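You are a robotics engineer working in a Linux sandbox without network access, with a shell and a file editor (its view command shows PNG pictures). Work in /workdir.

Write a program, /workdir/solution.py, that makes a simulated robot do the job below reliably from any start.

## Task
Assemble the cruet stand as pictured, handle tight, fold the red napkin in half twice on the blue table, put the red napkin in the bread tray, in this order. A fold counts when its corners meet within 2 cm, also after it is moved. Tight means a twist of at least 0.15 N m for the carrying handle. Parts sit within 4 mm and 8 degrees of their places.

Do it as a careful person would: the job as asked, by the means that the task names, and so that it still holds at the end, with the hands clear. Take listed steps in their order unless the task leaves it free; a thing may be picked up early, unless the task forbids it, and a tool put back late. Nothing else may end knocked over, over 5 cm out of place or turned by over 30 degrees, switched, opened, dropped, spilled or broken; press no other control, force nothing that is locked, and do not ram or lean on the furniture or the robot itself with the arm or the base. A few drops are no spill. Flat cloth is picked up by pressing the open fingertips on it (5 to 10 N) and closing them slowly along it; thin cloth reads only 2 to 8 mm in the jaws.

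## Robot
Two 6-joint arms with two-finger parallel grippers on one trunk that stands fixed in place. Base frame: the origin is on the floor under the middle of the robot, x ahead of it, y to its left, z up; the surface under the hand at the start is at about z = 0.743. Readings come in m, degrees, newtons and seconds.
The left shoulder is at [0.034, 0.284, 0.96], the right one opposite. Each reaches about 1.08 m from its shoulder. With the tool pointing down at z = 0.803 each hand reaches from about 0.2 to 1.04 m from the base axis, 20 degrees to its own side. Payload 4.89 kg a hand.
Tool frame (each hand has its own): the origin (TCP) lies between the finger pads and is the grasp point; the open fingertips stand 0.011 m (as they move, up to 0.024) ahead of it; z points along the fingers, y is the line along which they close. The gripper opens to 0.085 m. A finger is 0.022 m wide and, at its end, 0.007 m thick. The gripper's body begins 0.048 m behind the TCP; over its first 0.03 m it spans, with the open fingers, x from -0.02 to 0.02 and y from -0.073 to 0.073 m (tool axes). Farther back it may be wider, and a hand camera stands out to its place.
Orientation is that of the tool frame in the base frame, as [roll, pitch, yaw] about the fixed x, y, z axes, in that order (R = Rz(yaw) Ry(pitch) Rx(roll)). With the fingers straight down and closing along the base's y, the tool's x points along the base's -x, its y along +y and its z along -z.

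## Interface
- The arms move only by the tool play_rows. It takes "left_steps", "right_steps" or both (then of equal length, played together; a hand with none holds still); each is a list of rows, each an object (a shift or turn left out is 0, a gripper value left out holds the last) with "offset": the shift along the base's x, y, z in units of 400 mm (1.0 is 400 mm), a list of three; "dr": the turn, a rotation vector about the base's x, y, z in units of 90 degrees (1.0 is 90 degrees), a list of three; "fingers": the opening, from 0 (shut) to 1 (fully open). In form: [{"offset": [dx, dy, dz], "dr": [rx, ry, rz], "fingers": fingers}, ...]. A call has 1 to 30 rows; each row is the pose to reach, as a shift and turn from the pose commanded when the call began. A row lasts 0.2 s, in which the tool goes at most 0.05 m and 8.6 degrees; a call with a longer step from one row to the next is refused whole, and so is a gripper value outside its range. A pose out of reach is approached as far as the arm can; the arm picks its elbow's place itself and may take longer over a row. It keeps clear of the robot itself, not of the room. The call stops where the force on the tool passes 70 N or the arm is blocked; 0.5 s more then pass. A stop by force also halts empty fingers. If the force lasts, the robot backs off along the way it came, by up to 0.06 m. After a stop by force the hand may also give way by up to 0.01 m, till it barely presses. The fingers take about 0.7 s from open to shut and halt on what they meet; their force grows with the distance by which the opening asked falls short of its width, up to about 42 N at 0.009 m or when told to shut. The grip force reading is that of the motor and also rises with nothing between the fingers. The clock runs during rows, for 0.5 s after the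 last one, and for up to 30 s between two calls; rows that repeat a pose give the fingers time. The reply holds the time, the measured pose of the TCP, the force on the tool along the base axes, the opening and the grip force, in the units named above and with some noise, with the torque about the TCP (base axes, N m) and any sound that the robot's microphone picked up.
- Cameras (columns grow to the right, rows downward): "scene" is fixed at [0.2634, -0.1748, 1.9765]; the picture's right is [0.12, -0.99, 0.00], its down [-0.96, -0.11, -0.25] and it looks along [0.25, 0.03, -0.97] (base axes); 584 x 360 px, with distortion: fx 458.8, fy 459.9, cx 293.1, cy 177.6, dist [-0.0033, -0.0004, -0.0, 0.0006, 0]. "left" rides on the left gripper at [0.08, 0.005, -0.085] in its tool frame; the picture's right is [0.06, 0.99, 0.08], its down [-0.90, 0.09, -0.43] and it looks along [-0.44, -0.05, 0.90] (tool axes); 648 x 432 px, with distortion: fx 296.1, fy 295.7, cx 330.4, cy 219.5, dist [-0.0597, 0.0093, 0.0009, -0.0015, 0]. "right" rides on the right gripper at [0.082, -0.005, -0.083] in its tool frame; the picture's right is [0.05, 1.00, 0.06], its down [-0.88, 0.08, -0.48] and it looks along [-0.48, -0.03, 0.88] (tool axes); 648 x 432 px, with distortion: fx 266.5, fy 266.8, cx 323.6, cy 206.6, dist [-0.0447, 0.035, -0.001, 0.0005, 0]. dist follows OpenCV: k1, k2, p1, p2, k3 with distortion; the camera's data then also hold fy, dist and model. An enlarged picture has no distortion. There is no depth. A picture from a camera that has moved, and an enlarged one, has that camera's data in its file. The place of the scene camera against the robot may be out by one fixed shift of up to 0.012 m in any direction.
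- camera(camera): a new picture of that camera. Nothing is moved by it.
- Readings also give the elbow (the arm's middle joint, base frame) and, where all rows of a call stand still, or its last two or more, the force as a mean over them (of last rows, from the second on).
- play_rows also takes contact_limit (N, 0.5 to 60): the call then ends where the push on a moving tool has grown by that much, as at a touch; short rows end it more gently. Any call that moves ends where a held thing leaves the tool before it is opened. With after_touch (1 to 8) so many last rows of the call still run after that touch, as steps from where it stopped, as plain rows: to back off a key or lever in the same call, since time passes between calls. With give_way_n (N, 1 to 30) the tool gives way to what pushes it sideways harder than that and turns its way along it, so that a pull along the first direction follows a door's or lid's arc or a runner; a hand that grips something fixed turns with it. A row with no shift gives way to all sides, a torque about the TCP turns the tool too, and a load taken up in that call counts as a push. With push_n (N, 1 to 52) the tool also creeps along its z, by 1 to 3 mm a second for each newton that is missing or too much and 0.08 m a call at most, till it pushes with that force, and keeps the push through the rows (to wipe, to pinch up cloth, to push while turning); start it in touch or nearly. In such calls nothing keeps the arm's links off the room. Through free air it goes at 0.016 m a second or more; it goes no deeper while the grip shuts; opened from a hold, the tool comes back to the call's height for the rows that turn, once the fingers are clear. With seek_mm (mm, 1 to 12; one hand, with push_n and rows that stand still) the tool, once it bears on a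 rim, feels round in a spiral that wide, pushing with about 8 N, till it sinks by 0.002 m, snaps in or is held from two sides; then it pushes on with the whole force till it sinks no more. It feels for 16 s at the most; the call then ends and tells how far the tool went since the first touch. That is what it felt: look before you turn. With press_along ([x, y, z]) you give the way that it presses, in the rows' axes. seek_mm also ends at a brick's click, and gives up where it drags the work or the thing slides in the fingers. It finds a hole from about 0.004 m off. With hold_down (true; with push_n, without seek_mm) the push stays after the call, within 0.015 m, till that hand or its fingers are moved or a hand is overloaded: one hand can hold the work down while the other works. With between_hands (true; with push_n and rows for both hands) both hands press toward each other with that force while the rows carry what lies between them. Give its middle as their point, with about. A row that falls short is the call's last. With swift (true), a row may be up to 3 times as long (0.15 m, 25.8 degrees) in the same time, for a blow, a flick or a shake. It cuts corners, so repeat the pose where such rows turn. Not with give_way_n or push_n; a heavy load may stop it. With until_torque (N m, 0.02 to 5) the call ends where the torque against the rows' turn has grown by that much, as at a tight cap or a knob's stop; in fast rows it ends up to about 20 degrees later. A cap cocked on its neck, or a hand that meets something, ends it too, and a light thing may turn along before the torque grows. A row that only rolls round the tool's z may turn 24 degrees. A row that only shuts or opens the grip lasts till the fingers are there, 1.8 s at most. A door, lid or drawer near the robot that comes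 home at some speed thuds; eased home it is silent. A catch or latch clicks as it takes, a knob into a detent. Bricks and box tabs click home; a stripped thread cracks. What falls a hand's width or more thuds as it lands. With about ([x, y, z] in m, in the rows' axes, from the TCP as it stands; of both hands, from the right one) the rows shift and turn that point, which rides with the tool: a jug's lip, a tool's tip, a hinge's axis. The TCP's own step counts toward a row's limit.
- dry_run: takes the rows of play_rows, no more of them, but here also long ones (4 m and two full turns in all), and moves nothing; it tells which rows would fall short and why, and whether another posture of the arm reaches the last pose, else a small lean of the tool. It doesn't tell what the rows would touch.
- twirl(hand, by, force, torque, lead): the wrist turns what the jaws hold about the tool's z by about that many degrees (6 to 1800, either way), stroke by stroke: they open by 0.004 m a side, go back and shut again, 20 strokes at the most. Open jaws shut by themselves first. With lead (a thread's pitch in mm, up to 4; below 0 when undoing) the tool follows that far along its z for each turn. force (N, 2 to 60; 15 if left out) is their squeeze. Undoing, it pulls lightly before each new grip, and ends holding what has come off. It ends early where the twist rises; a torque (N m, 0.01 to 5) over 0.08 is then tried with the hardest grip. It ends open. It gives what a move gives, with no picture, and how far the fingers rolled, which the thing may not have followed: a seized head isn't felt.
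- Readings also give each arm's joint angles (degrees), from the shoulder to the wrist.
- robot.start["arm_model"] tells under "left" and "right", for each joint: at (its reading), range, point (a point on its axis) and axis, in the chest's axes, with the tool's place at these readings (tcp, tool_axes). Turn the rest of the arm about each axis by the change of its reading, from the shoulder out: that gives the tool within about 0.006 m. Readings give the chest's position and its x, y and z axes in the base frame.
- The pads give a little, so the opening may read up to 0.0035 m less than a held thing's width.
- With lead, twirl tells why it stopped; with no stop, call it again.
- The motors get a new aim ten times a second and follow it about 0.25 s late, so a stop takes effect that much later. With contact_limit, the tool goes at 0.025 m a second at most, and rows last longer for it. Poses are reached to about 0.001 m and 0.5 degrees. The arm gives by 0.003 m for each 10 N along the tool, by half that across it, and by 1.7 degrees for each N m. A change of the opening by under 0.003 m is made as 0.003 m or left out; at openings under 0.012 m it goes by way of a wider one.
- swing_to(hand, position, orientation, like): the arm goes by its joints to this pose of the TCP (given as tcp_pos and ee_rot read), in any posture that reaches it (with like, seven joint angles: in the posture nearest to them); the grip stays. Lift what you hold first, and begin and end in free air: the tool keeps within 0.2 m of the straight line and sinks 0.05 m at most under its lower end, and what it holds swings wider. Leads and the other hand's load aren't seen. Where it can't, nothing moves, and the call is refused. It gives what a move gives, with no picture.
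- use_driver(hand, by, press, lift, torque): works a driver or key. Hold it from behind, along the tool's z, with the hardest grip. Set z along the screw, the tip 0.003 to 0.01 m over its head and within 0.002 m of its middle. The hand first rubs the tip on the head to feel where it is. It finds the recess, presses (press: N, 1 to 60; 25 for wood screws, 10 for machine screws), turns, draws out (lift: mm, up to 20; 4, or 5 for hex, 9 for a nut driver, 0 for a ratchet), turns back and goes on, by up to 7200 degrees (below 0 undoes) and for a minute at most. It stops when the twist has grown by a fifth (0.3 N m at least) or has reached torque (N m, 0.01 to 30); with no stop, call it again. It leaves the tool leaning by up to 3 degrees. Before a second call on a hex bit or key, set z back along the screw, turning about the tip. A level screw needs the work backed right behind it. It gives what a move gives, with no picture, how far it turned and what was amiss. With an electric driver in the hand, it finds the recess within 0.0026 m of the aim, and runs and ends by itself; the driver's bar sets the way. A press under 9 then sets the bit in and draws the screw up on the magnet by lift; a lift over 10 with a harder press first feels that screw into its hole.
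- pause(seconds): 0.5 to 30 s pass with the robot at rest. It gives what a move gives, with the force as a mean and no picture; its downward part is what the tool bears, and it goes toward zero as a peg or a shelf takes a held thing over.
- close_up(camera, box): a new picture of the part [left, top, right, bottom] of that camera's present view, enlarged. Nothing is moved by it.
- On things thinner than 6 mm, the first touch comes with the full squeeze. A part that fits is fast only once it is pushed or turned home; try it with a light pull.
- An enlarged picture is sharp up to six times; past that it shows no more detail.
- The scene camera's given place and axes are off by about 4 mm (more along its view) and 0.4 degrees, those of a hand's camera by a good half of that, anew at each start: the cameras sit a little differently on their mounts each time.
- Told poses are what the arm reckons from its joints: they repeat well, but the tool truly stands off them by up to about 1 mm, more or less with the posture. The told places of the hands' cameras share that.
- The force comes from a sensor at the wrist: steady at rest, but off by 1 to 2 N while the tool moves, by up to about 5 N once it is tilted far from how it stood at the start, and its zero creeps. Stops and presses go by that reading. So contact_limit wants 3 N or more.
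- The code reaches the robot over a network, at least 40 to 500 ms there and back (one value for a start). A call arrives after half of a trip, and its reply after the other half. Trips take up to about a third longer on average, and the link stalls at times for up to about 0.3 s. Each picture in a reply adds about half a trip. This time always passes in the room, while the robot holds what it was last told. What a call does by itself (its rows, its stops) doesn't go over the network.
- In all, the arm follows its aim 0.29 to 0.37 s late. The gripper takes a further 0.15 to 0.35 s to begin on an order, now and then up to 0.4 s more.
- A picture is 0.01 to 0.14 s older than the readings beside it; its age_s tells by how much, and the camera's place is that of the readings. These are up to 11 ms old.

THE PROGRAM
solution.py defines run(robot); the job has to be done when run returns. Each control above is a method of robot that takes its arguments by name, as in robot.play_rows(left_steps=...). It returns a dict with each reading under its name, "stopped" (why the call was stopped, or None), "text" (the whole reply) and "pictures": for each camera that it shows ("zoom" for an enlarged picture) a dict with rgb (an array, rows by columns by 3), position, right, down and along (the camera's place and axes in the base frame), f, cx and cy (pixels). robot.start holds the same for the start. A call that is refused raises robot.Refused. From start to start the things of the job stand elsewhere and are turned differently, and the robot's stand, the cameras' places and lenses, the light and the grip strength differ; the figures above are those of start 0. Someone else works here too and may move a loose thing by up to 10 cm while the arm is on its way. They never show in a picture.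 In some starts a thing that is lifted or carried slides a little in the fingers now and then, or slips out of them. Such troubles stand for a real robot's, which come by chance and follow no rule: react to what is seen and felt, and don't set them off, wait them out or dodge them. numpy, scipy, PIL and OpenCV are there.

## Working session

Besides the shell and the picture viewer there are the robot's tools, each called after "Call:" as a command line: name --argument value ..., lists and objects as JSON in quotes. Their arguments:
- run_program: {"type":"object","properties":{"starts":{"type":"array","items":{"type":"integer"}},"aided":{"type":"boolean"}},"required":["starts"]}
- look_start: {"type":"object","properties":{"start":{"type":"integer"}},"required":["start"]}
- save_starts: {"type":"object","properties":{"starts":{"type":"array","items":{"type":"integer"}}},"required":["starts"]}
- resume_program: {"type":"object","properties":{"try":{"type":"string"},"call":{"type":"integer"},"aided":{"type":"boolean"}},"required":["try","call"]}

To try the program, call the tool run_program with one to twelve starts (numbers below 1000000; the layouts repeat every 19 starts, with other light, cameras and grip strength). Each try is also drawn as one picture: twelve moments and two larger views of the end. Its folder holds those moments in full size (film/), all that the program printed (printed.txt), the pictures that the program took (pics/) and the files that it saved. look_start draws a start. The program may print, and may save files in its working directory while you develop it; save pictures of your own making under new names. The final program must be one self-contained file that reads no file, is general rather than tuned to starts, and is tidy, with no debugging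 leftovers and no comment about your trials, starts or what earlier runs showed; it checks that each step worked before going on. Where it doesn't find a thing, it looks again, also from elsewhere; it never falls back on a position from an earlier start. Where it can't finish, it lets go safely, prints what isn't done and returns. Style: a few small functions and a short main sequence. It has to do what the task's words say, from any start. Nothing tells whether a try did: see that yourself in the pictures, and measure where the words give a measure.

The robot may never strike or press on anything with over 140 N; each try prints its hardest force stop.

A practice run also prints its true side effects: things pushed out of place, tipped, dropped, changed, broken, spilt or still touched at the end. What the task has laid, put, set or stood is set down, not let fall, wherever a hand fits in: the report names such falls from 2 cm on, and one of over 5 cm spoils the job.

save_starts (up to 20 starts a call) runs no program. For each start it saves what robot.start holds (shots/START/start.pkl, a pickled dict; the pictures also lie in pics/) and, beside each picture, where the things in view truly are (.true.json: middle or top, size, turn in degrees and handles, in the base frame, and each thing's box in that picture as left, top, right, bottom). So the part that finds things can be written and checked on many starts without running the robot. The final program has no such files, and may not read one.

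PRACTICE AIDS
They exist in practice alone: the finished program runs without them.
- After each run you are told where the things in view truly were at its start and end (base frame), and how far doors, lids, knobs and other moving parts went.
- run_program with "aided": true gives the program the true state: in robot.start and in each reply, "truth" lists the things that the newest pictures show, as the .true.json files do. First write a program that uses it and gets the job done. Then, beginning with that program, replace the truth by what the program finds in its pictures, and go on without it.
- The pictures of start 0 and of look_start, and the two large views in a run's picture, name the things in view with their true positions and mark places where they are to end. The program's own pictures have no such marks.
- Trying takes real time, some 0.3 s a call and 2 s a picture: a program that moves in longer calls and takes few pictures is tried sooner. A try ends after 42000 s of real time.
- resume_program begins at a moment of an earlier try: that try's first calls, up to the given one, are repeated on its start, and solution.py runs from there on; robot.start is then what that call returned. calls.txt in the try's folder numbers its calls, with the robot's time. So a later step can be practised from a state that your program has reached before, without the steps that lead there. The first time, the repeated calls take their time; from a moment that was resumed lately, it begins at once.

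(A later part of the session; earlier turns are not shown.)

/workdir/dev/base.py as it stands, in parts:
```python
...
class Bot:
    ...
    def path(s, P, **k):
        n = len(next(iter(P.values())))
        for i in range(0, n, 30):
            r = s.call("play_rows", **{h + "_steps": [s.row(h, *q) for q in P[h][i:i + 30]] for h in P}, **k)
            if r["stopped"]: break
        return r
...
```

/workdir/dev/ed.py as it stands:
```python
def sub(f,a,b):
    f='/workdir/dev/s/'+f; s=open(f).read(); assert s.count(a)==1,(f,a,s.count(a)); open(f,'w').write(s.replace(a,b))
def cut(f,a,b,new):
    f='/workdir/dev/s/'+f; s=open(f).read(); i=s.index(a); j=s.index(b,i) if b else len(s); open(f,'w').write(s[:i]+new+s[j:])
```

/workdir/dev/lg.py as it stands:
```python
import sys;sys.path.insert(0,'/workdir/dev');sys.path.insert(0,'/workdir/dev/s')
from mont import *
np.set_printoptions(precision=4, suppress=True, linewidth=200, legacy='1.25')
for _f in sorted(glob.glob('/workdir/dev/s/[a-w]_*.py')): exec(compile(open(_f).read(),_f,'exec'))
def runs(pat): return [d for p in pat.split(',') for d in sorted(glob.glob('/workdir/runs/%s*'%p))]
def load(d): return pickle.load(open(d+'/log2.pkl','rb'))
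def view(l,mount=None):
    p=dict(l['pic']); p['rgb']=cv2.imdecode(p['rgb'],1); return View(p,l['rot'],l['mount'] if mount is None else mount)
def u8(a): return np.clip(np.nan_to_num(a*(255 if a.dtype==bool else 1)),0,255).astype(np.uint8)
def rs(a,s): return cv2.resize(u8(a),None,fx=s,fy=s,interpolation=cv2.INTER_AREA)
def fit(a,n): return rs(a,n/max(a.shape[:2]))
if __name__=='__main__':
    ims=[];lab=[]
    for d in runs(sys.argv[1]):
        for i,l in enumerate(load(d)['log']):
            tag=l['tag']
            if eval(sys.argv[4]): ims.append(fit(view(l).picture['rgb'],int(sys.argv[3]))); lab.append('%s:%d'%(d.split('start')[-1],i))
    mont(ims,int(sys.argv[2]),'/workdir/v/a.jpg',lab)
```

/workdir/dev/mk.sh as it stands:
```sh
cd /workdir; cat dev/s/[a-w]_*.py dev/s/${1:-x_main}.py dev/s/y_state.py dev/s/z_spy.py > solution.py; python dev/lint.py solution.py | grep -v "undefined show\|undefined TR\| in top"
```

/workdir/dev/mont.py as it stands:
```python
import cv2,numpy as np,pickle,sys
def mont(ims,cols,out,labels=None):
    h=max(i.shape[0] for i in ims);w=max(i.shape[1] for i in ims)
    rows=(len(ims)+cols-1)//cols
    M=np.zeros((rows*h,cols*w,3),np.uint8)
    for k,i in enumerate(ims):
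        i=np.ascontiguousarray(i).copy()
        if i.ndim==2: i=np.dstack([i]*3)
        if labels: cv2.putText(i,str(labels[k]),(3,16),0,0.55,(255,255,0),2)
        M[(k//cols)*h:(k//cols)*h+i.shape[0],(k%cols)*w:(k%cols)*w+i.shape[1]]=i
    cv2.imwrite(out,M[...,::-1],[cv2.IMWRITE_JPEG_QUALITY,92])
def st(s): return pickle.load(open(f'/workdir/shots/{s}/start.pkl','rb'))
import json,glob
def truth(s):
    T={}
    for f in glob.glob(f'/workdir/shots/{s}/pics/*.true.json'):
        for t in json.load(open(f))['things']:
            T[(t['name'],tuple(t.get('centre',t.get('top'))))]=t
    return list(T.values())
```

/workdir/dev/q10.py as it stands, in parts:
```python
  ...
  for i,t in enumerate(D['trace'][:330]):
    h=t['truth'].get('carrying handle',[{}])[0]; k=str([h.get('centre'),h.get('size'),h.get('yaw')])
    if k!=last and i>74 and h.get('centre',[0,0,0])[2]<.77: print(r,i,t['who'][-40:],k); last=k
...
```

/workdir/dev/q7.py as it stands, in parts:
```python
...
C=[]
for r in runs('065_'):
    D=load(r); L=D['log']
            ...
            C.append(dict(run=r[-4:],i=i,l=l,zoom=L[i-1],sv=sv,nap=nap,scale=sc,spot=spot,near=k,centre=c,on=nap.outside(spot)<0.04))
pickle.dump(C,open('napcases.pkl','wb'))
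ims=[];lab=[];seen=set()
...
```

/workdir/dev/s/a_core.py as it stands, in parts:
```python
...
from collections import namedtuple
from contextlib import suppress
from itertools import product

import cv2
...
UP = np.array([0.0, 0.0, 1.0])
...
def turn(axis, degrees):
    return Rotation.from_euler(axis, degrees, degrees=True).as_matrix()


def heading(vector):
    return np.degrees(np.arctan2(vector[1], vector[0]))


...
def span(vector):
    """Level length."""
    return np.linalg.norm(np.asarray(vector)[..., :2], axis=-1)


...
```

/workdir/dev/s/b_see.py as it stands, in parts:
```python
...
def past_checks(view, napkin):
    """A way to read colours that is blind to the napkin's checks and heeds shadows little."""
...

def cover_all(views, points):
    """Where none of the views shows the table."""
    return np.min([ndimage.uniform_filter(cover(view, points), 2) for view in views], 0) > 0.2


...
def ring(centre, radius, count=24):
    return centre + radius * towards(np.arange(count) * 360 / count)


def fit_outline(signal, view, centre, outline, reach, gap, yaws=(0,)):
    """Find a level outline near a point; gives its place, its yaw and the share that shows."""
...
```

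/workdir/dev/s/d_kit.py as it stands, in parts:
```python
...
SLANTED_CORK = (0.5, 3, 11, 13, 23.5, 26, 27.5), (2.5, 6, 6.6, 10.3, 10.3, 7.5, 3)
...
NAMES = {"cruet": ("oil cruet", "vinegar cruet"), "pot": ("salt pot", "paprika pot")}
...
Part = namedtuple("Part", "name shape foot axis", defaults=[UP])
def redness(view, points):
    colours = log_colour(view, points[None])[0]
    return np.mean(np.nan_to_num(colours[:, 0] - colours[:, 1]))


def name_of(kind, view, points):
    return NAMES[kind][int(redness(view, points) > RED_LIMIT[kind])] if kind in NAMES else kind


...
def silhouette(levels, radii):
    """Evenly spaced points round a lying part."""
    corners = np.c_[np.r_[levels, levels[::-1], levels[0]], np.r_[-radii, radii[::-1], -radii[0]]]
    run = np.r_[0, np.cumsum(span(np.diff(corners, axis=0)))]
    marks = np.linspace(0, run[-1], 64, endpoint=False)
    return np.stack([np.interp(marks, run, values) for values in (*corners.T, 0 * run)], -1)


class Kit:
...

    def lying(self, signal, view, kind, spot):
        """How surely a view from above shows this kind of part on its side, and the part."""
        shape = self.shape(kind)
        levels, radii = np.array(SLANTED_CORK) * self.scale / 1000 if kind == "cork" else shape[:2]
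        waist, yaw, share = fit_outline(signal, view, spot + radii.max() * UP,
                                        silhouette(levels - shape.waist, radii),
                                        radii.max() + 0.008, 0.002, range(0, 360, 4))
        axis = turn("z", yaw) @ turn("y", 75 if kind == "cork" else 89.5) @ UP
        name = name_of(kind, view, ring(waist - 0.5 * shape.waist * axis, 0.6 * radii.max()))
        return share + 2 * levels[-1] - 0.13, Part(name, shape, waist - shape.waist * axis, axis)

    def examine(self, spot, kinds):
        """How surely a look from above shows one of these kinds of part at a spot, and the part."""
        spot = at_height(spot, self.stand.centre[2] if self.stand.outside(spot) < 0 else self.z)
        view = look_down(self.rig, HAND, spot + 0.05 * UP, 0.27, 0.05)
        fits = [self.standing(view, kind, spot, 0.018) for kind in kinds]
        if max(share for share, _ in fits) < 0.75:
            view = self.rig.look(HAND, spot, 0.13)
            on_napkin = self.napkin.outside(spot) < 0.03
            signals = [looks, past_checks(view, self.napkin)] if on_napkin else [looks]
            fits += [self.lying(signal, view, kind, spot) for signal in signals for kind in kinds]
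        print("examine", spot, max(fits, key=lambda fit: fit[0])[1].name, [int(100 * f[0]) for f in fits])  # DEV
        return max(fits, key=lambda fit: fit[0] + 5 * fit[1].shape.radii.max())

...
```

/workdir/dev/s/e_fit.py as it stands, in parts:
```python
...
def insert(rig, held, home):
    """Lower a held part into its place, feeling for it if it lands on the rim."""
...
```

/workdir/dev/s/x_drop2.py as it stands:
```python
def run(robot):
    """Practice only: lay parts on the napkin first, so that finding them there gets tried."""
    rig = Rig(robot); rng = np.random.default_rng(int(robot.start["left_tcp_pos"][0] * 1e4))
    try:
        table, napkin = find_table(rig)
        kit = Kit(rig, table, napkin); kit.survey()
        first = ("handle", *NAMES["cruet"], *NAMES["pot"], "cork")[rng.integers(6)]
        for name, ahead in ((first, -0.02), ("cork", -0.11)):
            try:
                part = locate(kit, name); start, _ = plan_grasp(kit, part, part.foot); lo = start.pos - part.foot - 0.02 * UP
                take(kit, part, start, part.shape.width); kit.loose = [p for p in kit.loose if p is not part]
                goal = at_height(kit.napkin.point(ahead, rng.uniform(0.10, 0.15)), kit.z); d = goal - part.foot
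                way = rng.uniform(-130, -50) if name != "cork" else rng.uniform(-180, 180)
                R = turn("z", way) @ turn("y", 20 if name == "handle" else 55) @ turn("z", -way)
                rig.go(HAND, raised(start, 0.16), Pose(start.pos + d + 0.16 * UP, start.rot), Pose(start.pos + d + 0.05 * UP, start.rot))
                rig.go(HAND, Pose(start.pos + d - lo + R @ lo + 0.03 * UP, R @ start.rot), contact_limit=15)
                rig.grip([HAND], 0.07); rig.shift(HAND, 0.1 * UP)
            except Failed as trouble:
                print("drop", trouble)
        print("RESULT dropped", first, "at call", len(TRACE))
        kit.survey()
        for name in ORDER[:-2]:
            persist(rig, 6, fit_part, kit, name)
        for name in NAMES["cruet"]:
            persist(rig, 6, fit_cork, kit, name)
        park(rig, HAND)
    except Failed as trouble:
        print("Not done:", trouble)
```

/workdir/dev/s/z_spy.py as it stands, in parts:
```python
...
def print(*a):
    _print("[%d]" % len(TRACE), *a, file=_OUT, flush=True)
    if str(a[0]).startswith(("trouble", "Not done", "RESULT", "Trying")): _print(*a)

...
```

View /workdir/v/a.jpg

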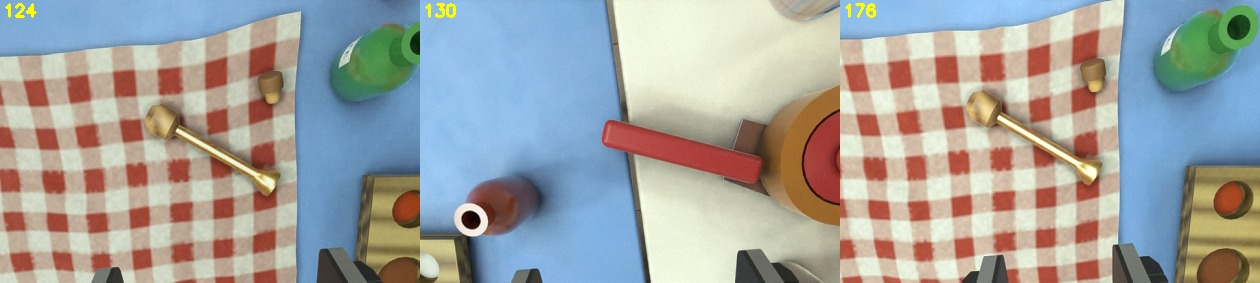

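```bash
cd /workdir/dev && cat > /tmp/e.py <<'E'
import sys; sys.path.insert(0,'/workdir/dev')
from ed import *
cut('d_kit.py','    def lying(self','    def examine','''    def lying(self, signal, view, kind, spot):
        """How surely a view from above shows this kind of part on its side, and the part."""
        shape, fits = self.shape(kind), []
        levels, radii = np.array(SLANTED_CORK) * self.scale / 1000 if kind == "cork" else shape[:2]
        for along in np.arange(shape.waist, 0, -0.048 * self.scale):
            point, yaw, share = fit_outline(signal, view, spot + radii.max() * UP,
                                            silhouette(levels - along, radii),
                                            radii.max() + 0.011, 0.002, range(0, 360, 4))
            axis = turn("z", yaw) @ turn("y", 75 if kind == "cork" else 89.5) @ UP
            fits.append((share + 2 * levels[-1] - 0.13, point - along * axis, axis))
        share, foot, axis = max(fits, key=lambda fit: fit[0])
        body, waist = (ring(foot + at * shape.waist * axis, 0.6 * radii.max()) for at in (0.5, 1))
        self.dev = redness(view, waist), [int(100 * f[0]) for f in fits]  # DEV
        share *= kind in NAMES or redness(view, waist) < 0.65
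        return share, Part(name_of(kind, view, body), shape, foot, axis)

''')
E
python /tmp/e.py; sed -i "s/runs('065_')/runs('065_,066_')/" q7.py; python q7.py; cat > q8.py <<'E'
from lg import *
class K(Kit):
    def __init__(s,sc): s.scale=sc
seen=set()
for c in pickle.load(open('napcases.pkl','rb')):
    k=K(c['scale']); dist=span(c['centre']-c['spot']); h=c['l']['truth']['carrying handle'][0]
    if span(h['centre']-c['spot'])<.075 and h['tilt']>30: c['centre']=np.array(h['centre']); kind='handle'
    elif 'cork' in c['near'] and dist<.02 and c['centre'][2]<.8 and (c['run'],c['on']) not in seen: kind='cork'; seen.add((c['run'],c['on']))
    elif dist>.075: kind='handle'; c['near']='FALSE'
    else: continue
    v=view(c['l']); o=[]
    for s in [looks]+([past_checks(v,c['nap'])] if c['on'] else []):
        sh,p=k.lying(s,v,kind,c['spot']); o+=[k.dev[1],'red %.2f'%k.dev[0],int(1000*span(p.foot+p.axis*p.shape.levels[-1]/2-c['centre'])),int(heading(p.axis)),'|']
    print(c['run'],c['i'],kind,'FALSE'*(c['near']=='FALSE'),*o)
E
python q8.py
```

```text
202
1900 45 cork  [72] red 0.25 1 -123 | [72] red 0.25 1 -122 |
1900 69 handle FALSE [51, 44, 55] red 0.03 60 93 |
1900 87 cork  [82] red 0.29 2 -12 |
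1901 45 cork  [53] red 0.95 20 73 | [78] red 0.25 1 -170 |
1901 57 handle FALSE [46, 46, 57] red 0.02 112 95 | [52, 46, 44] red 0.01 184 81 |
1901 59 handle FALSE [57, 43, 54] red 0.69 220 173 | [37, 54, 55] red -0.23 230 -17 |
1901 81 handle FALSE [46, 60, 49] red 0.13 140 -6 | [38, 38, 40] red 0.01 126 51 |
1901 111 handle FALSE [55, 48, 43] red 0.65 271 175 | [55, 55, 51] red 0.31 284 151 |
1901 113 handle FALSE [54, 46, 48] red 0.02 122 -102 | [52, 49, 51] red 0.02 211 81 |
1901 144 handle FALSE [73, 43, 62] red 0.27 314 72 | [52, 52, 55] red -0.23 279 -17 |
1901 173 handle FALSE [62, 49, 51] red 0.65 271 175 | [44, 54, 40] red -0.24 270 178 |
1901 175 handle FALSE [46, 41, 51] red 0.02 133 94 | [49, 33, 49] red -0.03 215 81 |
1901 207 handle FALSE [76, 51, 54] red 0.21 312 71 | [46, 54, 54] red -0.24 269 178 |
1903 67 cork  [84] red 0.33 3 -90 |
1905 45 cork  [81] red 0.39 2 62 | [92] red 0.39 2 64 |
1907 45 cork  [86] red 0.26 1 -163 | [85] red 0.26 1 -163 |
1909 43 handle  [79, 10, 82] red 0.33 5 50 | [85, 65, 68] red 0.28 3 -128 |
1909 45 cork  [63] red 0.57 4 -94 | [79] red 0.32 1 -14 |
1909 47 handle  [78, 67, 70] red 0.32 4 -128 | [10, 65, 10] red 0.34 12 -129 |
1901 55 handle FALSE [58, 46, 58] red 0.65 220 175 | [44, 62, 48] red 0.03 224 174 |
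1902 45 cork  [64] red 0.25 5 -161 | [70] red 0.26 2 -163 |
1904 43 handle  [74, 68, 82] red 0.32 5 122 | [87, 81, 74] red 0.33 1 -58 |
1904 46 handle  [68, 52, 70] red 0.35 4 123 | [87, 54, 81] red 0.32 1 -58 |
1904 67 cork  [77] red 0.29 1 -92 |
1906 83 cork  [75] red 0.23 3 -88 |
1908 66 cork  [78] red 0.28 1 -90 |
1910 42 handle FALSE [70, 68, 76] red -0.02 162 175 |
1910 47 cork  [59] red 0.24 5 -152 | [40] red 0.23 8 -164 |
1910 69 cork  [75] red 0.29 1 -88 |
1912 43 handle  [10, 61, 50] red 0.24 25 -108 | [10, 10, 10] red 0.17 2 -125 |
1912 45 cork  [51] red 0.89 16 -60 | [85] red 0.26 1 129 |
1912 47 handle  [10, 10, 10] red 0.17 1 -126 | [10, 10, 10] red 0.17 1 -125 |
1912 49 handle  [59, 10, 10] red 0.50 22 -129 | [10, 10, 10] red 0.27 17 -126 |
1912 51 handle  [68, 10, 10] red 0.15 3 53 | [73, 76, 87] red 0.15 3 -126 |
1912 53 handle  [73, 50, 73] red 0.17 1 53 | [81, 79, 89] red 0.14 3 -126 |
1912 67 handle  [75, 62, 73] red 0.01 15 -99 | [68, 50, 48] red 0.02 14 -95 |
1912 70 handle  [73, 46, 62] red 0.17 5 82 |
1912 75 handle  [71, 46, 64] red 0.15 0 82 |
1912 77 handle  [84, 103, 70] red 0.18 1 -177 |
1912 128 cork  [84] red 0.26 2 -92 |
1915 43 handle FALSE [71, 41, 74] red -0.04 159 -177 |
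1915 45 handle  [12, 60, 73] red 0.15 21 55 | [12, 12, 12] red 0.18 2 -124 |
1915 47 handle  [12, 12, 12] red 0.19 22 55 | [12, 12, 12] red 0.22 1 55 |
1915 49 handle  [12, 12, 12] red 0.18 6 55 | [12, 12, 60] red 0.18 1 -124 |
1915 51 handle  [52, 12, 12] red 0.50 7 68 | [12, 12, 12] red 0.20 3 54 |
1915 53 handle  [65, 12, 12] red 0.15 18 -124 | [12, 12, 12] red 0.23 13 -124 |
1915 55 handle  [70, 35, 12] red 0.16 2 -124 | [12, 63, 12] red 0.05 28 -123 |
1915 57 handle FALSE [70, 37, 74] red -0.12 119 2 |
1915 71 handle FALSE [73, 49, 66] red 0.81 115 -177 |
1915 73 handle  [12, 12, 65] red 0.16 20 55 | [12, 12, 12] red 0.18 1 -124 |
1915 75 handle  [12, 12, 85] red 0.19 0 -126 | [12, 12, 12] red 0.20 2 54 |
1915 77 handle  [12, 12, 12] red 0.18 5 55 | [12, 12, 12] red 0.21 2 55 |
1915 79 handle  [56, 12, 12] red 0.15 21 -131 | [12, 12, 12] red 0.17 4 -125 |
1915 81 handle  [62, 12, 68] red 0.15 4 -124 | [66, 12, 12] red 0.12 0 51 |
1915 83 handle  [63, 12, 12] red 0.16 3 -124 | [12, 49, 12] red 0.03 24 -134 |
1915 86 handle FALSE [71, 38, 77] red -0.12 119 2 |
1915 100 handle FALSE [71, 40, 70] red 0.81 115 -176 |
1915 102 handle  [65, 12, 12] red 0.17 1 -124 | [12, 81, 77] red 0.16 9 -124 |
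1915 104 handle  [12, 12, 12] red 0.19 22 55 | [12, 12, 12] red 0.21 1 55 |
1915 106 handle  [59, 12, 12] red 0.16 18 -124 | [12, 12, 12] red 0.24 8 -125 |
1915 108 handle  [12, 12, 12] red 0.20 0 54 | [12, 12, 66] red 0.16 3 -124 |
1915 110 handle  [66, 56, 12] red 0.16 3 -124 | [12, 63, 12] red 0.03 26 -124 |
1915 113 handle FALSE [74, 43, 71] red 0.79 115 -177 |
1915 127 handle FALSE [68, 43, 71] red -0.12 115 2 |
1915 129 handle  [12, 12, 12] red 0.18 2 -124 | [12, 12, 12] red 0.17 0 -124 |
1915 131 handle  [12, 12, 81] red 0.19 0 -126 | [12, 12, 12] red 0.22 2 55 |
1915 133 handle  [12, 12, 12] red 0.22 13 -125 | [12, 12, 12] red 0.23 9 -125 |
1915 135 handle  [12, 12, 12] red 0.22 2 55 | [12, 56, 12] red 0.17 2 -124 |
1915 137 handle  [45, 12, 60] red 0.15 4 -124 | [12, 12, 12] red 0.11 1 50 |
1915 139 handle  [12, 62, 12] red 0.22 40 -143 | [90, 60, 12] red 0.16 2 -124 |
1915 142 handle FALSE [74, 41, 41] red 0.80 115 -177 |
1915 156 handle FALSE [74, 31, 70] red 0.81 115 -177 |
1915 158 handle  [63, 12, 12] red 0.16 3 -124 | [12, 12, 79] red 0.20 4 55 |
1915 160 handle  [12, 12, 70] red 0.19 1 -124 | [12, 12, 68] red 0.19 1 -124 |
1915 162 handle  [12, 12, 12] red 0.21 14 -124 | [12, 12, 12] red 0.23 9 -124 |
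1915 164 handle  [56, 12, 12] red 0.55 7 70 | [12, 62, 12] red 0.18 1 -125 |
1915 166 handle  [66, 49, 68] red 0.18 5 55 | [88, 66, 81] red 0.16 2 -124 |
1915 168 handle  [62, 56, 57] red 0.07 71 177 | [56, 43, 51] red 0.14 118 -88 |
1915 171 handle  [65, 56, 12] red 0.18 1 -126 | [12, 12, 12] red 0.18 0 -124 |
1915 191 cork  [58] red 0.75 16 -95 | [92] red 0.25 0 -170 |
```

```bash
cd /workdir/dev && cat > q12.py <<'E'
from lg import *
import lg
from multiprocessing import Pool
cv2.setNumThreads(1)
class K(Kit):
    def __init__(s,sc): s.scale=sc
sil0=silhouette
def sil1(levels, radii):
    corners = np.c_[np.r_[levels, levels[::-1], levels[0]], np.r_[-radii, radii[::-1], -radii[0]]]
    run = np.r_[0, np.cumsum(span(np.diff(corners, axis=0))*(abs(corners[1:,1])+abs(corners[:-1,1])))]
    marks = np.linspace(0, run[-1], 64, endpoint=False)
    return np.stack([np.interp(marks, run, values) for values in (*corners.T, 0 * run)], -1)
def work(c):
    k=K(c['scale']); o=[]
    for op,sil in ((1,sil0),(0,sil1),(1,sil1)):
        lg.silhouette=sil; v=view(c['l'])
        if op: v.picture['rgb']=cv2.morphologyEx(v.picture['rgb'],cv2.MORPH_OPEN,cv2.getStructuringElement(cv2.MORPH_ELLIPSE,(9,9)))
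        r=[k.lying(s,v,c['kind'],c['spot']) for s in [looks]+([past_checks(v,c['nap'])] if c['on'] else [])]
        sh,p=max(r,key=lambda f:f[0]); o+=[[int(100*s) for s,_ in r],int(1000*span(p.foot+p.axis*p.shape.levels[-1]/2-c['centre'])),int(heading(p.axis)),'|']
    return (c['run'],c['i'],c['kind'],'FALSE'*(c['near']=='FALSE'),*o)
seen=set(); jobs=[]
for c in pickle.load(open('napcases.pkl','rb')):
    dist=span(c['centre']-c['spot']); h=c['l']['truth']['carrying handle'][0]
    if span(h['centre']-c['spot'])<.075 and h['tilt']>30: c['centre']=np.array(h['centre']); kind='handle'
    elif dist<.02 and c['centre'][2]-c['spot'][2]<.026 and (c['run'],c['on'],c['near']) not in seen: kind=c['near'].replace(' stopper','').split()[-1]; seen.add((c['run'],c['on'],c['near']))
    elif dist>.075: kind='handle'; c['near']='FALSE'
    else: continue
    if c['run']=='1915' and 86<c['i']<160: continue
    c['kind']=kind; jobs.append(c)
with Pool(2) as p:
    for r in sorted(p.map(work,jobs),key=lambda r:r[2:4]): print(*r)
E
OMP_NUM_THREADS=1 python q12.py
```

```text
1900 45 cork  [70, 72] 1 -122 | [78, 79] 1 -122 | [78, 79] 1 -122 |
1900 87 cork  [84] 2 -12 | [87] 2 -12 | [86] 2 -12 |
1901 45 cork  [0, 84] 1 -171 | [0, 78] 1 -170 | [0, 89] 1 -171 |
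1903 67 cork  [75] 2 -90 | [86] 2 -91 | [84] 2 -90 |
1905 45 cork  [76, 92] 2 63 | [85, 92] 2 64 | [85, 92] 2 64 |
1907 45 cork  [91, 85] 1 -164 | [88, 85] 1 -163 | [89, 85] 1 -164 |
1909 45 cork  [65, 74] 1 -14 | [65, 84] 2 -14 | [68, 85] 2 -14 |
1902 45 cork  [66, 69] 2 -162 | [72, 78] 2 -164 | [72, 76] 2 -163 |
1904 67 cork  [78] 3 -89 | [81] 1 -92 | [83] 2 -91 |
1906 83 cork  [75] 2 -91 | [85] 3 -90 | [86] 2 -90 |
1908 66 cork  [78] 2 -90 | [84] 2 -90 | [84] 2 -90 |
1910 47 cork  [65, 64] 5 -162 | [65, 48] 6 -157 | [68, 70] 7 -169 |
1910 69 cork  [75] 1 -89 | [82] 1 -89 | [82] 1 -89 |
1912 45 cork  [0, 84] 1 128 | [0, 87] 1 130 | [0, 85] 1 129 |
1912 128 cork  [85] 2 -92 | [85] 2 -92 | [87] 2 -92 |
1915 191 cork  [0, 79] 0 -168 | [0, 92] 0 -170 | [0, 83] 0 -169 |
1900 43 cruet  [88, 85] 1 -128 | [91, 91] 2 -128 | [90, 91] 2 -128 |
1900 83 cruet  [93] 2 38 | [93] 1 38 | [96] 2 38 |
1901 43 cruet  [57, 65] 1 -135 | [68, 76] 3 -135 | [63, 60] 3 -136 |
1905 53 cruet  [84, 78] 1 -131 | [90, 92] 1 -131 | [86, 82] 1 -130 |
1902 52 cruet  [72, 75] 3 -68 | [81, 90] 3 -67 | [76, 79] 3 -68 |
1906 49 cruet  [79, 90] 1 -138 | [83, 83] 1 -138 | [83, 87] 1 -139 |
1912 90 cruet  [72] 1 154 | [81] 1 154 | [78] 1 154 |
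1909 43 handle  [101, 98] 0 -128 | [68, 67] 5 50 | [93, 95] 1 -128 |
1909 47 handle  [98, 99] 1 -128 | [65, 70] 6 49 | [92, 95] 1 -128 |
1904 43 handle  [88, 106] 0 -58 | [71, 79] 1 -58 | [90, 99] 0 -58 |
1904 46 handle  [92, 104] 0 -58 | [63, 79] 1 -58 | [88, 99] 0 -58 |
1912 43 handle  [90, 98] 0 -125 | [62, 64] 0 -126 | [79, 95] 0 -125 |
1912 47 handle  [89, 104] 0 -125 | [62, 64] 0 -126 | [86, 96] 0 -125 |
1912 49 handle  [86, 101] 0 -125 | [67, 62] 7 -127 | [81, 95] 0 -125 |
1912 51 handle  [86, 98] 0 -125 | [73, 76] 17 53 | [78, 103] 0 -125 |
1912 53 handle  [86, 104] 0 -125 | [70, 68] 2 -123 | [75, 98] 0 -125 |
1912 67 handle  [78, 87] 4 82 | [70, 68] 1 83 | [78, 79] 4 81 |
1912 70 handle  [78] 5 82 | [62] 0 82 | [65] 6 82 |
1912 75 handle  [75] 5 82 | [65] 0 82 | [70] 0 82 |
1912 77 handle  [104] 1 -177 | [100] 1 -177 | [100] 1 -177 |
1915 45 handle  [87, 104] 1 -124 | [71, 62] 20 55 | [79, 99] 1 -124 |
1915 47 handle  [74, 102] 1 -125 | [68, 68] 1 -125 | [81, 101] 1 -125 |
1915 49 handle  [79, 101] 1 -124 | [71, 68] 1 -125 | [73, 96] 0 -125 |
1915 51 handle  [74, 99] 1 -125 | [74, 65] 2 -126 | [74, 93] 1 -124 |
1915 53 handle  [79, 104] 1 -124 | [66, 62] 0 -126 | [74, 99] 1 -125 |
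1915 55 handle  [85, 104] 1 -124 | [66, 70] 1 -124 | [81, 99] 1 -124 |
1915 73 handle  [84, 106] 1 -124 | [62, 71] 3 55 | [81, 99] 1 -124 |
1915 75 handle  [76, 101] 1 -124 | [73, 76] 1 -124 | [79, 101] 0 -124 |
1915 77 handle  [71, 101] 1 -125 | [71, 68] 1 -124 | [76, 98] 1 -124 |
1915 79 handle  [74, 104] 1 -124 | [66, 62] 1 -126 | [81, 99] 1 -125 |
1915 81 handle  [84, 101] 2 -124 | [81, 66] 2 -126 | [76, 98] 2 -124 |
1915 83 handle  [95, 106] 1 -124 | [65, 71] 4 54 | [82, 99] 1 -124 |
1915 160 handle  [76, 101] 1 -125 | [79, 68] 1 -123 | [84, 102] 1 -125 |
1915 162 handle  [76, 102] 1 -124 | [52, 70] 6 -126 | [81, 96] 2 -124 |
1915 164 handle  [73, 99] 1 -124 | [74, 70] 0 -126 | [73, 93] 1 -124 |
1915 166 handle  [85, 104] 1 -124 | [59, 74] 4 54 | [79, 98] 1 -124 |
1915 168 handle  [57, 56] 69 -1 | [59, 59] 78 11 | [54, 52] 80 -2 |
1915 171 handle  [82, 106] 1 -124 | [71, 68] 20 56 | [79, 99] 1 -124 |
1900 69 handle FALSE [52] 60 93 | [47] 100 -8 | [0] 55 167 |
1901 57 handle FALSE [49, 52] 185 81 | [52, 48] 106 -103 | [48, 43] 113 95 |
1901 59 handle FALSE [0, 51] 229 -179 | [0, 55] 231 -17 | [0, 49] 231 -14 |
1901 81 handle FALSE [51, 48] 173 -93 | [58, 46] 140 -7 | [55, 37] 154 77 |
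1901 111 handle FALSE [0, 49] 269 178 | [0, 58] 278 -16 | [0, 49] 279 -16 |
1901 113 handle FALSE [44, 49] 214 -97 | [55, 44] 162 -102 | [48, 49] 212 82 |
1901 144 handle FALSE [52, 48] 276 -7 | [0, 57] 278 -16 | [48, 48] 279 -15 |
1901 173 handle FALSE [0, 48] 269 178 | [0, 51] 277 -15 | [0, 57] 278 -16 |
1901 175 handle FALSE [48, 51] 214 81 | [63, 44] 161 -101 | [55, 52] 161 -102 |
1901 207 handle FALSE [0, 48] 269 176 | [0, 52] 285 151 | [0, 48] 279 -15 |
1901 55 handle FALSE [54, 51] 222 -4 | [54, 46] 202 -95 | [0, 51] 232 -14 |
1910 42 handle FALSE [0] 154 175 | [0] 166 -112 | [0] 166 -111 |
1915 43 handle FALSE [0] 114 -176 | [0] 113 -170 | [0] 115 -169 |
1915 57 handle FALSE [73] 119 2 | [0] 158 -97 | [57] 175 97 |
1915 71 handle FALSE [0] 115 -176 | [0] 115 -169 | [41] 128 12 |
1915 86 handle FALSE [73] 116 -176 | [0] 147 -121 | [0] 115 -168 |
1900 115 pot  [92] 1 -110 | [91] 1 -109 | [89] 1 -110 |
1903 39 pot  [88, 71] 0 110 | [93, 72] 0 110 | [88, 72] 0 110 |
1905 66 pot  [93] 0 109 | [93] 0 109 | [93] 0 109 |
1907 38 pot  [79] 0 135 | [75] 0 135 | [87] 0 135 |
```

```bash
cd /workdir/dev && cat > /tmp/e.py <<'E'
import sys; sys.path.insert(0,'/workdir/dev')
from ed import *
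sub('a_core.py','from contextlib import suppress\n','from contextlib import suppress\nfrom copy import copy\n')
sub('b_see.py','''def cover_all(views, points):''','''def without_glints(view):
    """The view without the thin bright streaks on polished metal."""
    matt, size = copy(view), 1 + 2 * int(0.009 * view.picture["f"])
    rgb = cv2.morphologyEx(view.picture["rgb"], cv2.MORPH_OPEN,
                           cv2.getStructuringElement(cv2.MORPH_ELLIPSE, (size, size)))
    matt.picture = dict(view.picture, rgb=rgb)
    return matt


def cover_all(views, points):''')
sub('d_kit.py','''    """Evenly spaced points round a lying part."""''','''    """Points round a lying part, closer together where it is thicker."""''')
sub('d_kit.py','''    run = np.r_[0, np.cumsum(span(np.diff(corners, axis=0)))]''','''    thickness = abs(corners[1:, 1]) + abs(corners[:-1, 1])
    run = np.r_[0, np.cumsum(thickness * span(np.diff(corners, axis=0)))]''')
sub('d_kit.py','''        shape, fits = self.shape(kind), []
''','''        shape, fits = self.shape(kind), []
        view = without_glints(view) if kind == "handle" else view
''')
sub('d_kit.py','''        self.dev = redness(view, waist), [int(100 * f[0]) for f in fits]  # DEV
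''','')
E
python /tmp/e.py; sed -i 's/first = ("handle", \*NAMES\["cruet"\], \*NAMES\["pot"\], "cork")\[rng.integers(6)\]/rng.random(); first = ("handle", *NAMES["cruet"], *NAMES["pot"], "handle")[rng.integers(6)]/' s/x_drop2.py; sh mk.sh x_drop2
```

```text
unused: ['assemble', 'front_edge', 'fold_once', 'fold_again', 'turn_to_edge', 'lay_in_tray', 'lies_in_tray', 'resumed'] lines 1340
```

Call:
run_program --starts '[1911,1913,1914,1915,1916,1917]' --aided true

```text
start 1911: the simulator could not run this start; take another

start 1913: the simulator could not run this start; take another

start 1914: the simulator could not run this start; take another

start 1915: the simulator could not run this start; take another

start 1916: the simulator could not run this start; take another

start 1917: the simulator could not run this start; take another
```

```bash
cd /workdir; df -h /workdir /tmp | cat; du -sh runs shots 2>/dev/null; free -m; ls runs | tail -8; python -c "import solution; print('imports', solution.run)"; ps aux --sort=-%mem | head -5 | cut -c1-160
```

```text
Filesystem      Size  Used Avail Use% Mounted on
/dev/vda        252G  9.5G   72G  12% /
/dev/vda        252G  9.5G   72G  12% /
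7.7G	runs
84M	shots
               total        used        free      shared  buff/cache   available
Mem:            3983         392        3440          13         404        3591
Swap:              0           0           0
066_start1901
066_start1902
066_start1904
066_start1906
066_start1908
066_start1910
066_start1912
066_start1915
imports <function run at 0x7f2829226f20>
USER       PID %CPU %MEM    VSZ   RSS TTY      STAT START   TIME COMMAND
root         1  0.3  0.3  66988 14368 ?        S<Ll 04:31   3:30 /process_api --firecracker-init --addr 0.0.0.0:2024 --max-ws-buffer-size 32768 --block-local-co
agent      451  0.0  0.1   6052  5064 ?        Ss   04:31   0:00 bash /dev/fd/3
agent    14059  0.0  0.1   7112  4216 ?        R    20:27   0:00 ps aux --sort=-%mem
```

Call:
run_program --starts '[1930,1932,1933,1934,1935,1936]' --aided true

```text
start 1930: the program ran to its end; ended at 826 s after 449 calls; force stops 0; side effects: none; picture: runs/068_start1930/film.png
truly, at the start (base frame, m): cruet stand middle [0.721, 0.424, 0.764], turned -88.0 degrees; oil cruet middle [0.508, 0.482, 0.793], turned 85.0 degrees; vinegar cruet middle [0.551, 0.619, 0.793], turned 11.0 degrees; salt pot middle [0.761, 0.587, 0.772], turned -62.0 degrees; paprika pot middle [0.598, 0.398, 0.772], turned -116.0 degrees; cork stopper middle [0.604, 0.552, 0.757], turned 59.0 degrees; cork stopper middle [0.615, 0.276, 0.757], turned 59.0 degrees; carrying handle middle [0.585, 0.449, 0.809], turned -111.0 degrees; red napkin middle [0.649, 0.08, 0.746], its own corners [[0.489, 0.254, 0.746], [0.478, -0.069, 0.746], [0.8, -0.087, 0.746], [0.812, 0.236, 0.746]], 100% lying open; blue table top [0.751, 0.111, 0.745], turned -87.0 degrees; bread tray inside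 top [0.729, -0.218, 0.751], turned -92.0 degrees; fig jar middle [0.464, 0.801, 0.81], turned -114.0 degrees; red tape gun middle [0.601, 0.738, 0.774], turned 24.0 degrees; bread tray middle [0.729, -0.218, 0.758], turned -92.0 degrees
truly, at the end (base frame, m): 
RESULT dropped handle at call 81
Trying again: the handle slipped out of the fingers
Trying again: the cork slipped out of the fingers
Trying again: the way to the cork is blocked
Trying again: the way to the cork is blocked
Trying again: the way to the cork is blocked
Trying again: the way to the cork is blocked
Not done: the way to the cork is blocked

start 1932: the program ran to its end; ended at 682 s after 301 calls; force stops 0; side effects: none; picture: runs/068_start1932/film.png
truly, at the start (base frame, m): cruet stand middle [0.808, 0.219, 0.758], turned -96.0 degrees; oil cruet middle [0.629, 0.276, 0.787], turned -94.0 degrees; vinegar cruet middle [0.649, 0.361, 0.787], turned 73.0 degrees; salt pot middle [0.822, 0.354, 0.765], turned -68.0 degrees; paprika pot middle [0.51, 0.164, 0.765], turned -99.0 degrees; cork stopper middle [0.576, 0.225, 0.75], turned -53.0 degrees; cork stopper middle [0.617, 0.439, 0.75], turned -132.0 degrees; carrying handle middle [0.793, 0.418, 0.803], turned -97.0 degrees; red napkin middle [0.679, -0.047, 0.739], its own corners [[0.536, 0.141, 0.739], [0.494, -0.18, 0.739], [0.814, -0.228, 0.739], [0.855, 0.093, 0.739]], 100% lying open; blue table top [0.776, -0.018, 0.738], turned -94.0 degrees; bread tray inside top [0.607, -0.363, 0.744], turned -75.0 degrees; bread tray middle [0.607, -0.363, 0.752], turned -75.0 degrees; fig jar middle [0.573, 0.687, 0.803], turned 166.0 degrees
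truly, at the end (base frame, m): cruet stand middle [0.809, 0.219, 0.758], turned -94.0 degrees; oil cruet middle [0.844, 0.261, 0.799], turned -94.0 degrees; vinegar cruet middle [0.838, 0.172, 0.799], turned 73.0 degrees; salt pot middle [0.775, 0.267, 0.777], turned 27.0 degrees; paprika pot middle [0.769, 0.178, 0.777], turned -100.0 degrees; cork stopper middle [0.844, 0.261, 0.848], turned -53.0 degrees; cork stopper middle [0.838, 0.172, 0.848], turned -26.0 degrees; carrying handle middle [0.809, 0.219, 0.829], turned -55.0 degrees; red napkin middle [0.679, -0.047, 0.739], its own corners [[0.536, 0.141, 0.739], [0.494, -0.18, 0.739], [0.814, -0.228, 0.739], [0.855, 0.093, 0.739]], 100% lying open; blue table top [0.776, -0.018, 0.738], turned -94.0 degrees; bread tray inside top [0.607, -0.363, 0.744], turned -75.0 degrees; bread tray middle [0.607, -0.363, 0.752], turned -75.0 degrees; fig jar middle [0.573, 0.687, 0.803], turned 166.0 degrees
RESULT dropped salt pot at call 82

start 1933: the program ran to its end; ended at 569 s after 298 calls; force stops 0; side effects: none; picture: runs/068_start1933/film.png
truly, at the start (base frame, m): cruet stand middle [0.693, 0.246, 0.749], turned -97.0 degrees; oil cruet middle [0.452, 0.228, 0.777], turned -63.0 degrees; vinegar cruet middle [0.575, 0.329, 0.777], turned -81.0 degrees; salt pot middle [0.526, 0.174, 0.756], turned -92.0 degrees; paprika pot middle [0.471, 0.374, 0.756], turned 50.0 degrees; cork stopper middle [0.569, 0.167, 0.742], turned -152.0 degrees; cork stopper middle [0.446, 0.427, 0.742], turned 109.0 degrees; carrying handle middle [0.722, 0.362, 0.793], turned -68.0 degrees; red napkin middle [0.633, -0.048, 0.731], its own corners [[0.47, 0.123, 0.731], [0.465, -0.2, 0.731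], [0.788, -0.212, 0.731], [0.793, 0.111, 0.731]], 100% lying open; blue table top [0.713, -0.01, 0.731], turned -88.0 degrees; bread tray inside top [0.696, -0.346, 0.735], turned -82.0 degrees; red tape gun middle [0.546, 0.634, 0.76], turned 59.0 degrees; bread tray middle [0.696, -0.346, 0.743], turned -82.0 degrees
truly, at the end (base frame, m): cruet stand middle [0.694, 0.247, 0.749], turned -90.0 degrees; oil cruet middle [0.725, 0.291, 0.789], turned -63.0 degrees; vinegar cruet middle [0.726, 0.206, 0.789], turned -82.0 degrees; salt pot middle [0.658, 0.29, 0.768], turned -96.0 degrees; paprika pot middle [0.658, 0.205, 0.768], turned 51.0 degrees; cork stopper middle [0.725, 0.291, 0.836], turned -152.0 degrees; cork stopper middle [0.726, 0.206, 0.836], turned -66.0 degrees; carrying handle middle [0.694, 0.247, 0.818], turned -152.0 degrees; red napkin middle [0.633, -0.048, 0.731], its own corners [[0.47, 0.123, 0.731], [0.465, -0.2, 0.731], [0.788, -0.212, 0.731], [0.793, 0.111, 0.731]], 100% lying open; blue table top [0.713, -0.01, 0.731], turned -88.0 degrees; bread tray inside top [0.696, -0.346, 0.735], turned -82.0 degrees; red tape gun middle [0.546, 0.634, 0.76], turned 59.0 degrees; bread tray middle [0.696, -0.346, 0.743], turned -82.0 degrees
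RESULT dropped handle at call 82

start 1934: the program ran to its end; ended at 859 s after 380 calls; force stops 0; side effects: none; picture: runs/068_start1934/film.png
truly, at the start (base frame, m): cruet stand middle [0.712, 0.246, 0.754], turned -95.0 degrees; oil cruet middle [0.552, 0.168, 0.782], turned -63.0 degrees; vinegar cruet middle [0.626, 0.385, 0.782], turned 21.0 degrees; salt pot middle [0.787, 0.416, 0.761], turned -164.0 degrees; paprika pot middle [0.481, 0.197, 0.761], turned -166.0 degrees; cork stopper middle [0.508, 0.296, 0.746], turned 43.0 degrees; cork stopper middle [0.815, 0.288, 0.746], turned 16.0 degrees; carrying handle middle [0.688, 0.462, 0.798], turned -101.0 degrees; red napkin middle [0.666, -0.047, 0.735], its own corners [[0.5, 0.121, 0.736], [0.5, -0.202, 0.736], [0.823, -0.209, 0.736], [0.823, 0.115, 0.736]], 100% lying open; blue table top [0.749, -0.012, 0.735], turned -88.0 degrees; bread tray inside top [0.684, -0.354, 0.74], turned -77.0 degrees; bread tray middle [0.684, -0.354, 0.747], turned -77.0 degrees; syrup bottle middle [0.739, 0.64, 0.801], turned 166.0 degrees; red tape gun middle [0.61, 0.63, 0.764], turned 70.0 degrees; tumbler middle [0.467, 0.656, 0.781], turned -141.0 degrees; cruet leaflet middle [0.938, 0.277, 0.868], turned -88.0 degrees
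truly, at the end (base frame, m): cruet stand middle [0.713, 0.248, 0.754], turned -92.0 degrees; oil cruet middle [0.745, 0.291, 0.794], turned -55.0 degrees; vinegar cruet middle [0.743, 0.203, 0.794], turned 20.0 degrees; salt pot middle [0.677, 0.293, 0.773], turned -163.0 degrees; paprika pot middle [0.675, 0.206, 0.773], turned -167.0 degrees; cork stopper middle [0.743, 0.203, 0.842], turned 82.0 degrees; cork stopper middle [0.745, 0.291, 0.842], turned 36.0 degrees; carrying handle middle [0.713, 0.248, 0.824], turned -50.0 degrees; red napkin middle [0.666, -0.047, 0.735], its own corners [[0.5, 0.121, 0.736], [0.5, -0.202, 0.736], [0.823, -0.209, 0.736], [0.823, 0.115, 0.736]], 100% lying open; blue table top [0.749, -0.012, 0.735], turned -88.0 degrees; bread tray inside top [0.684, -0.354, 0.74], turned -77.0 degrees; tumbler middle [0.467, 0.656, 0.781], turned -141.0 degrees; red tape gun middle [0.61, 0.63, 0.764], turned 70.0 degrees; bread tray middle [0.684, -0.354, 0.747], turned -77.0 degrees; syrup bottle middle [0.739, 0.64, 0.801], turned 166.0 degrees
truly, parts that move: brown carton right top flap turns from 90 (shut) to 0 (open) degrees: -0 at the start, -0 to -0 on the way, -0 at the end
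RESULT dropped handle at call 81
Trying again: the cork slipped out of the fingers
Trying again: the cork is no longer where it was

start 1935: the program ran to its end; ended at 904 s after 396 calls; force stops 0; side effects: cruet oil broken; picture: runs/068_start1935/film.png
truly, at the start (base frame, m): cruet stand middle [0.73, 0.119, 0.759], turned -86.0 degrees; oil cruet middle [0.466, 0.137, 0.788], turned 18.0 degrees; vinegar cruet middle [0.664, 0.331, 0.788], turned 19.0 degrees; salt pot middle [0.612, 0.182, 0.766], turned 172.0 degrees; paprika pot middle [0.615, 0.245, 0.766], turned -148.0 degrees; cork stopper middle [0.608, 0.084, 0.752], turned -63.0 degrees; cork stopper middle [0.607, 0.358, 0.752], turned 164.0 degrees; carrying handle middle [0.681, 0.254, 0.803], turned -78.0 degrees; red napkin middle [0.658, -0.156, 0.741], its own corners [[0.5, 0.02, 0.741], [0.484, -0.303, 0.741], [0.806, -0.325, 0.741], [0.822, -0.002, 0.741]], 100% lying open; blue table top [0.74, -0.119, 0.74], turned -94.0 degrees; bread tray inside top [0.618, -0.486, 0.746], turned -86.0 degrees; bread tray middle [0.618, -0.486, 0.754], turned -86.0 degrees
truly, at the end (base frame, m): cruet stand middle [0.731, 0.12, 0.759], turned -84.0 degrees; oil cruet middle [-4.191, 4.838, -60.0], turned -174.0 degrees; vinegar cruet middle [0.664, 0.331, 0.788], turned 19.0 degrees; salt pot middle [0.612, 0.182, 0.766], turned 172.0 degrees; paprika pot middle [0.87, 0.286, 0.757], turned -2.0 degrees; cork stopper middle [0.608, 0.084, 0.752], turned -63.0 degrees; cork stopper middle [0.565, -0.041, 0.751], turned -91.0 degrees; carrying handle middle [0.731, 0.12, 0.829], turned 65.0 degrees; red napkin middle [0.658, -0.156, 0.741], its own corners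 [[0.5, 0.02, 0.741], [0.484, -0.303, 0.741], [0.806, -0.325, 0.741], [0.822, -0.002, 0.741]], 100% lying open; blue table top [0.74, -0.119, 0.74], turned -94.0 degrees; bread tray inside top [0.618, -0.486, 0.746], turned -86.0 degrees; cruet leaflet middle [0.968, 0.107, 0.866], turned -92.0 degrees; bread tray middle [0.618, -0.486, 0.754], turned -86.0 degrees; address book middle [0.971, 0.528, 0.746], turned -27.0 degrees
truly, parts that move: brown carton right bottom flap turns from 90 (shut) to 0 (open) degrees: -0 at the start, -0 to -0 on the way, -0 at the end; brown carton right wall turns from 90 (shut) to 0 (open) degrees: 2 at the start, 2 to 2 on the way, 2 at the end
RESULT dropped oil cruet at call 82
Trying again: the way to the oil cruet is blocked
Trying again: the way to the oil cruet is blocked
Trying again: the oil cruet is no longer where it was
Trying again: the oil cruet is not found
Trying again: the oil cruet is not found
Not done: the oil cruet is not found

start 1936: the program ran to its end; ended at 831 s after 324 calls; force stops 0; side effects: none; picture: runs/068_start1936/film.png
truly, at the start (base frame, m): cruet stand middle [0.787, 0.253, 0.756], turned -45.0 degrees; oil cruet middle [0.874, 0.432, 0.785], turned 78.0 degrees; vinegar cruet middle [0.572, 0.368, 0.785], turned -47.0 degrees; salt pot middle [0.598, 0.198, 0.764], turned -124.0 degrees; paprika pot middle [0.667, 0.437, 0.764], turned 159.0 degrees; cork stopper middle [0.596, 0.269, 0.749], turned 175.0 degrees; cork stopper middle [0.542, 0.229, 0.749], turned -105.0 degrees; carrying handle middle [0.794, 0.402, 0.8], turned -55.0 degrees; red napkin middle [0.724, -0.051, 0.738], its own corners [[0.573, 0.132, 0.738], [0.544, -0.19, 0.738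], [0.865, -0.226, 0.738], [0.894, 0.096, 0.738]], 100% lying open; blue table top [0.806, -0.015, 0.738], turned -91.0 degrees; bread tray inside top [0.724, -0.34, 0.743], turned -94.0 degrees; tumbler middle [0.622, 0.66, 0.784], turned 26.0 degrees; red tape gun middle [0.75, 0.701, 0.767], turned -42.0 degrees; bread tray middle [0.724, -0.34, 0.75], turned -94.0 degrees
truly, at the end (base frame, m): cruet stand middle [0.787, 0.253, 0.756], turned -44.0 degrees; oil cruet middle [0.777, 0.304, 0.796], turned 78.0 degrees; vinegar cruet middle [0.839, 0.245, 0.796], turned 34.0 degrees; salt pot middle [0.73, 0.257, 0.775], turned -124.0 degrees; paprika pot middle [0.791, 0.197, 0.775], turned 158.0 degrees; cork stopper middle [0.777, 0.304, 0.844], turned 175.0 degrees; cork stopper middle [0.839, 0.245, 0.844], turned 124.0 degrees; carrying handle middle [0.787, 0.253, 0.826], turned 112.0 degrees; red napkin middle [0.724, -0.04, 0.738], its own corners [[0.575, 0.143, 0.738], [0.547, -0.179, 0.738], [0.86, -0.217, 0.738], [0.896, 0.105, 0.738]], 100% lying open; blue table top [0.806, -0.015, 0.738], turned -91.0 degrees; bread tray inside top [0.724, -0.34, 0.743], turned -94.0 degrees; tumbler middle [0.622, 0.66, 0.784], turned 26.0 degrees; bread tray middle [0.724, -0.34, 0.75], turned -94.0 degrees
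RESULT dropped vinegar cruet at call 82
```

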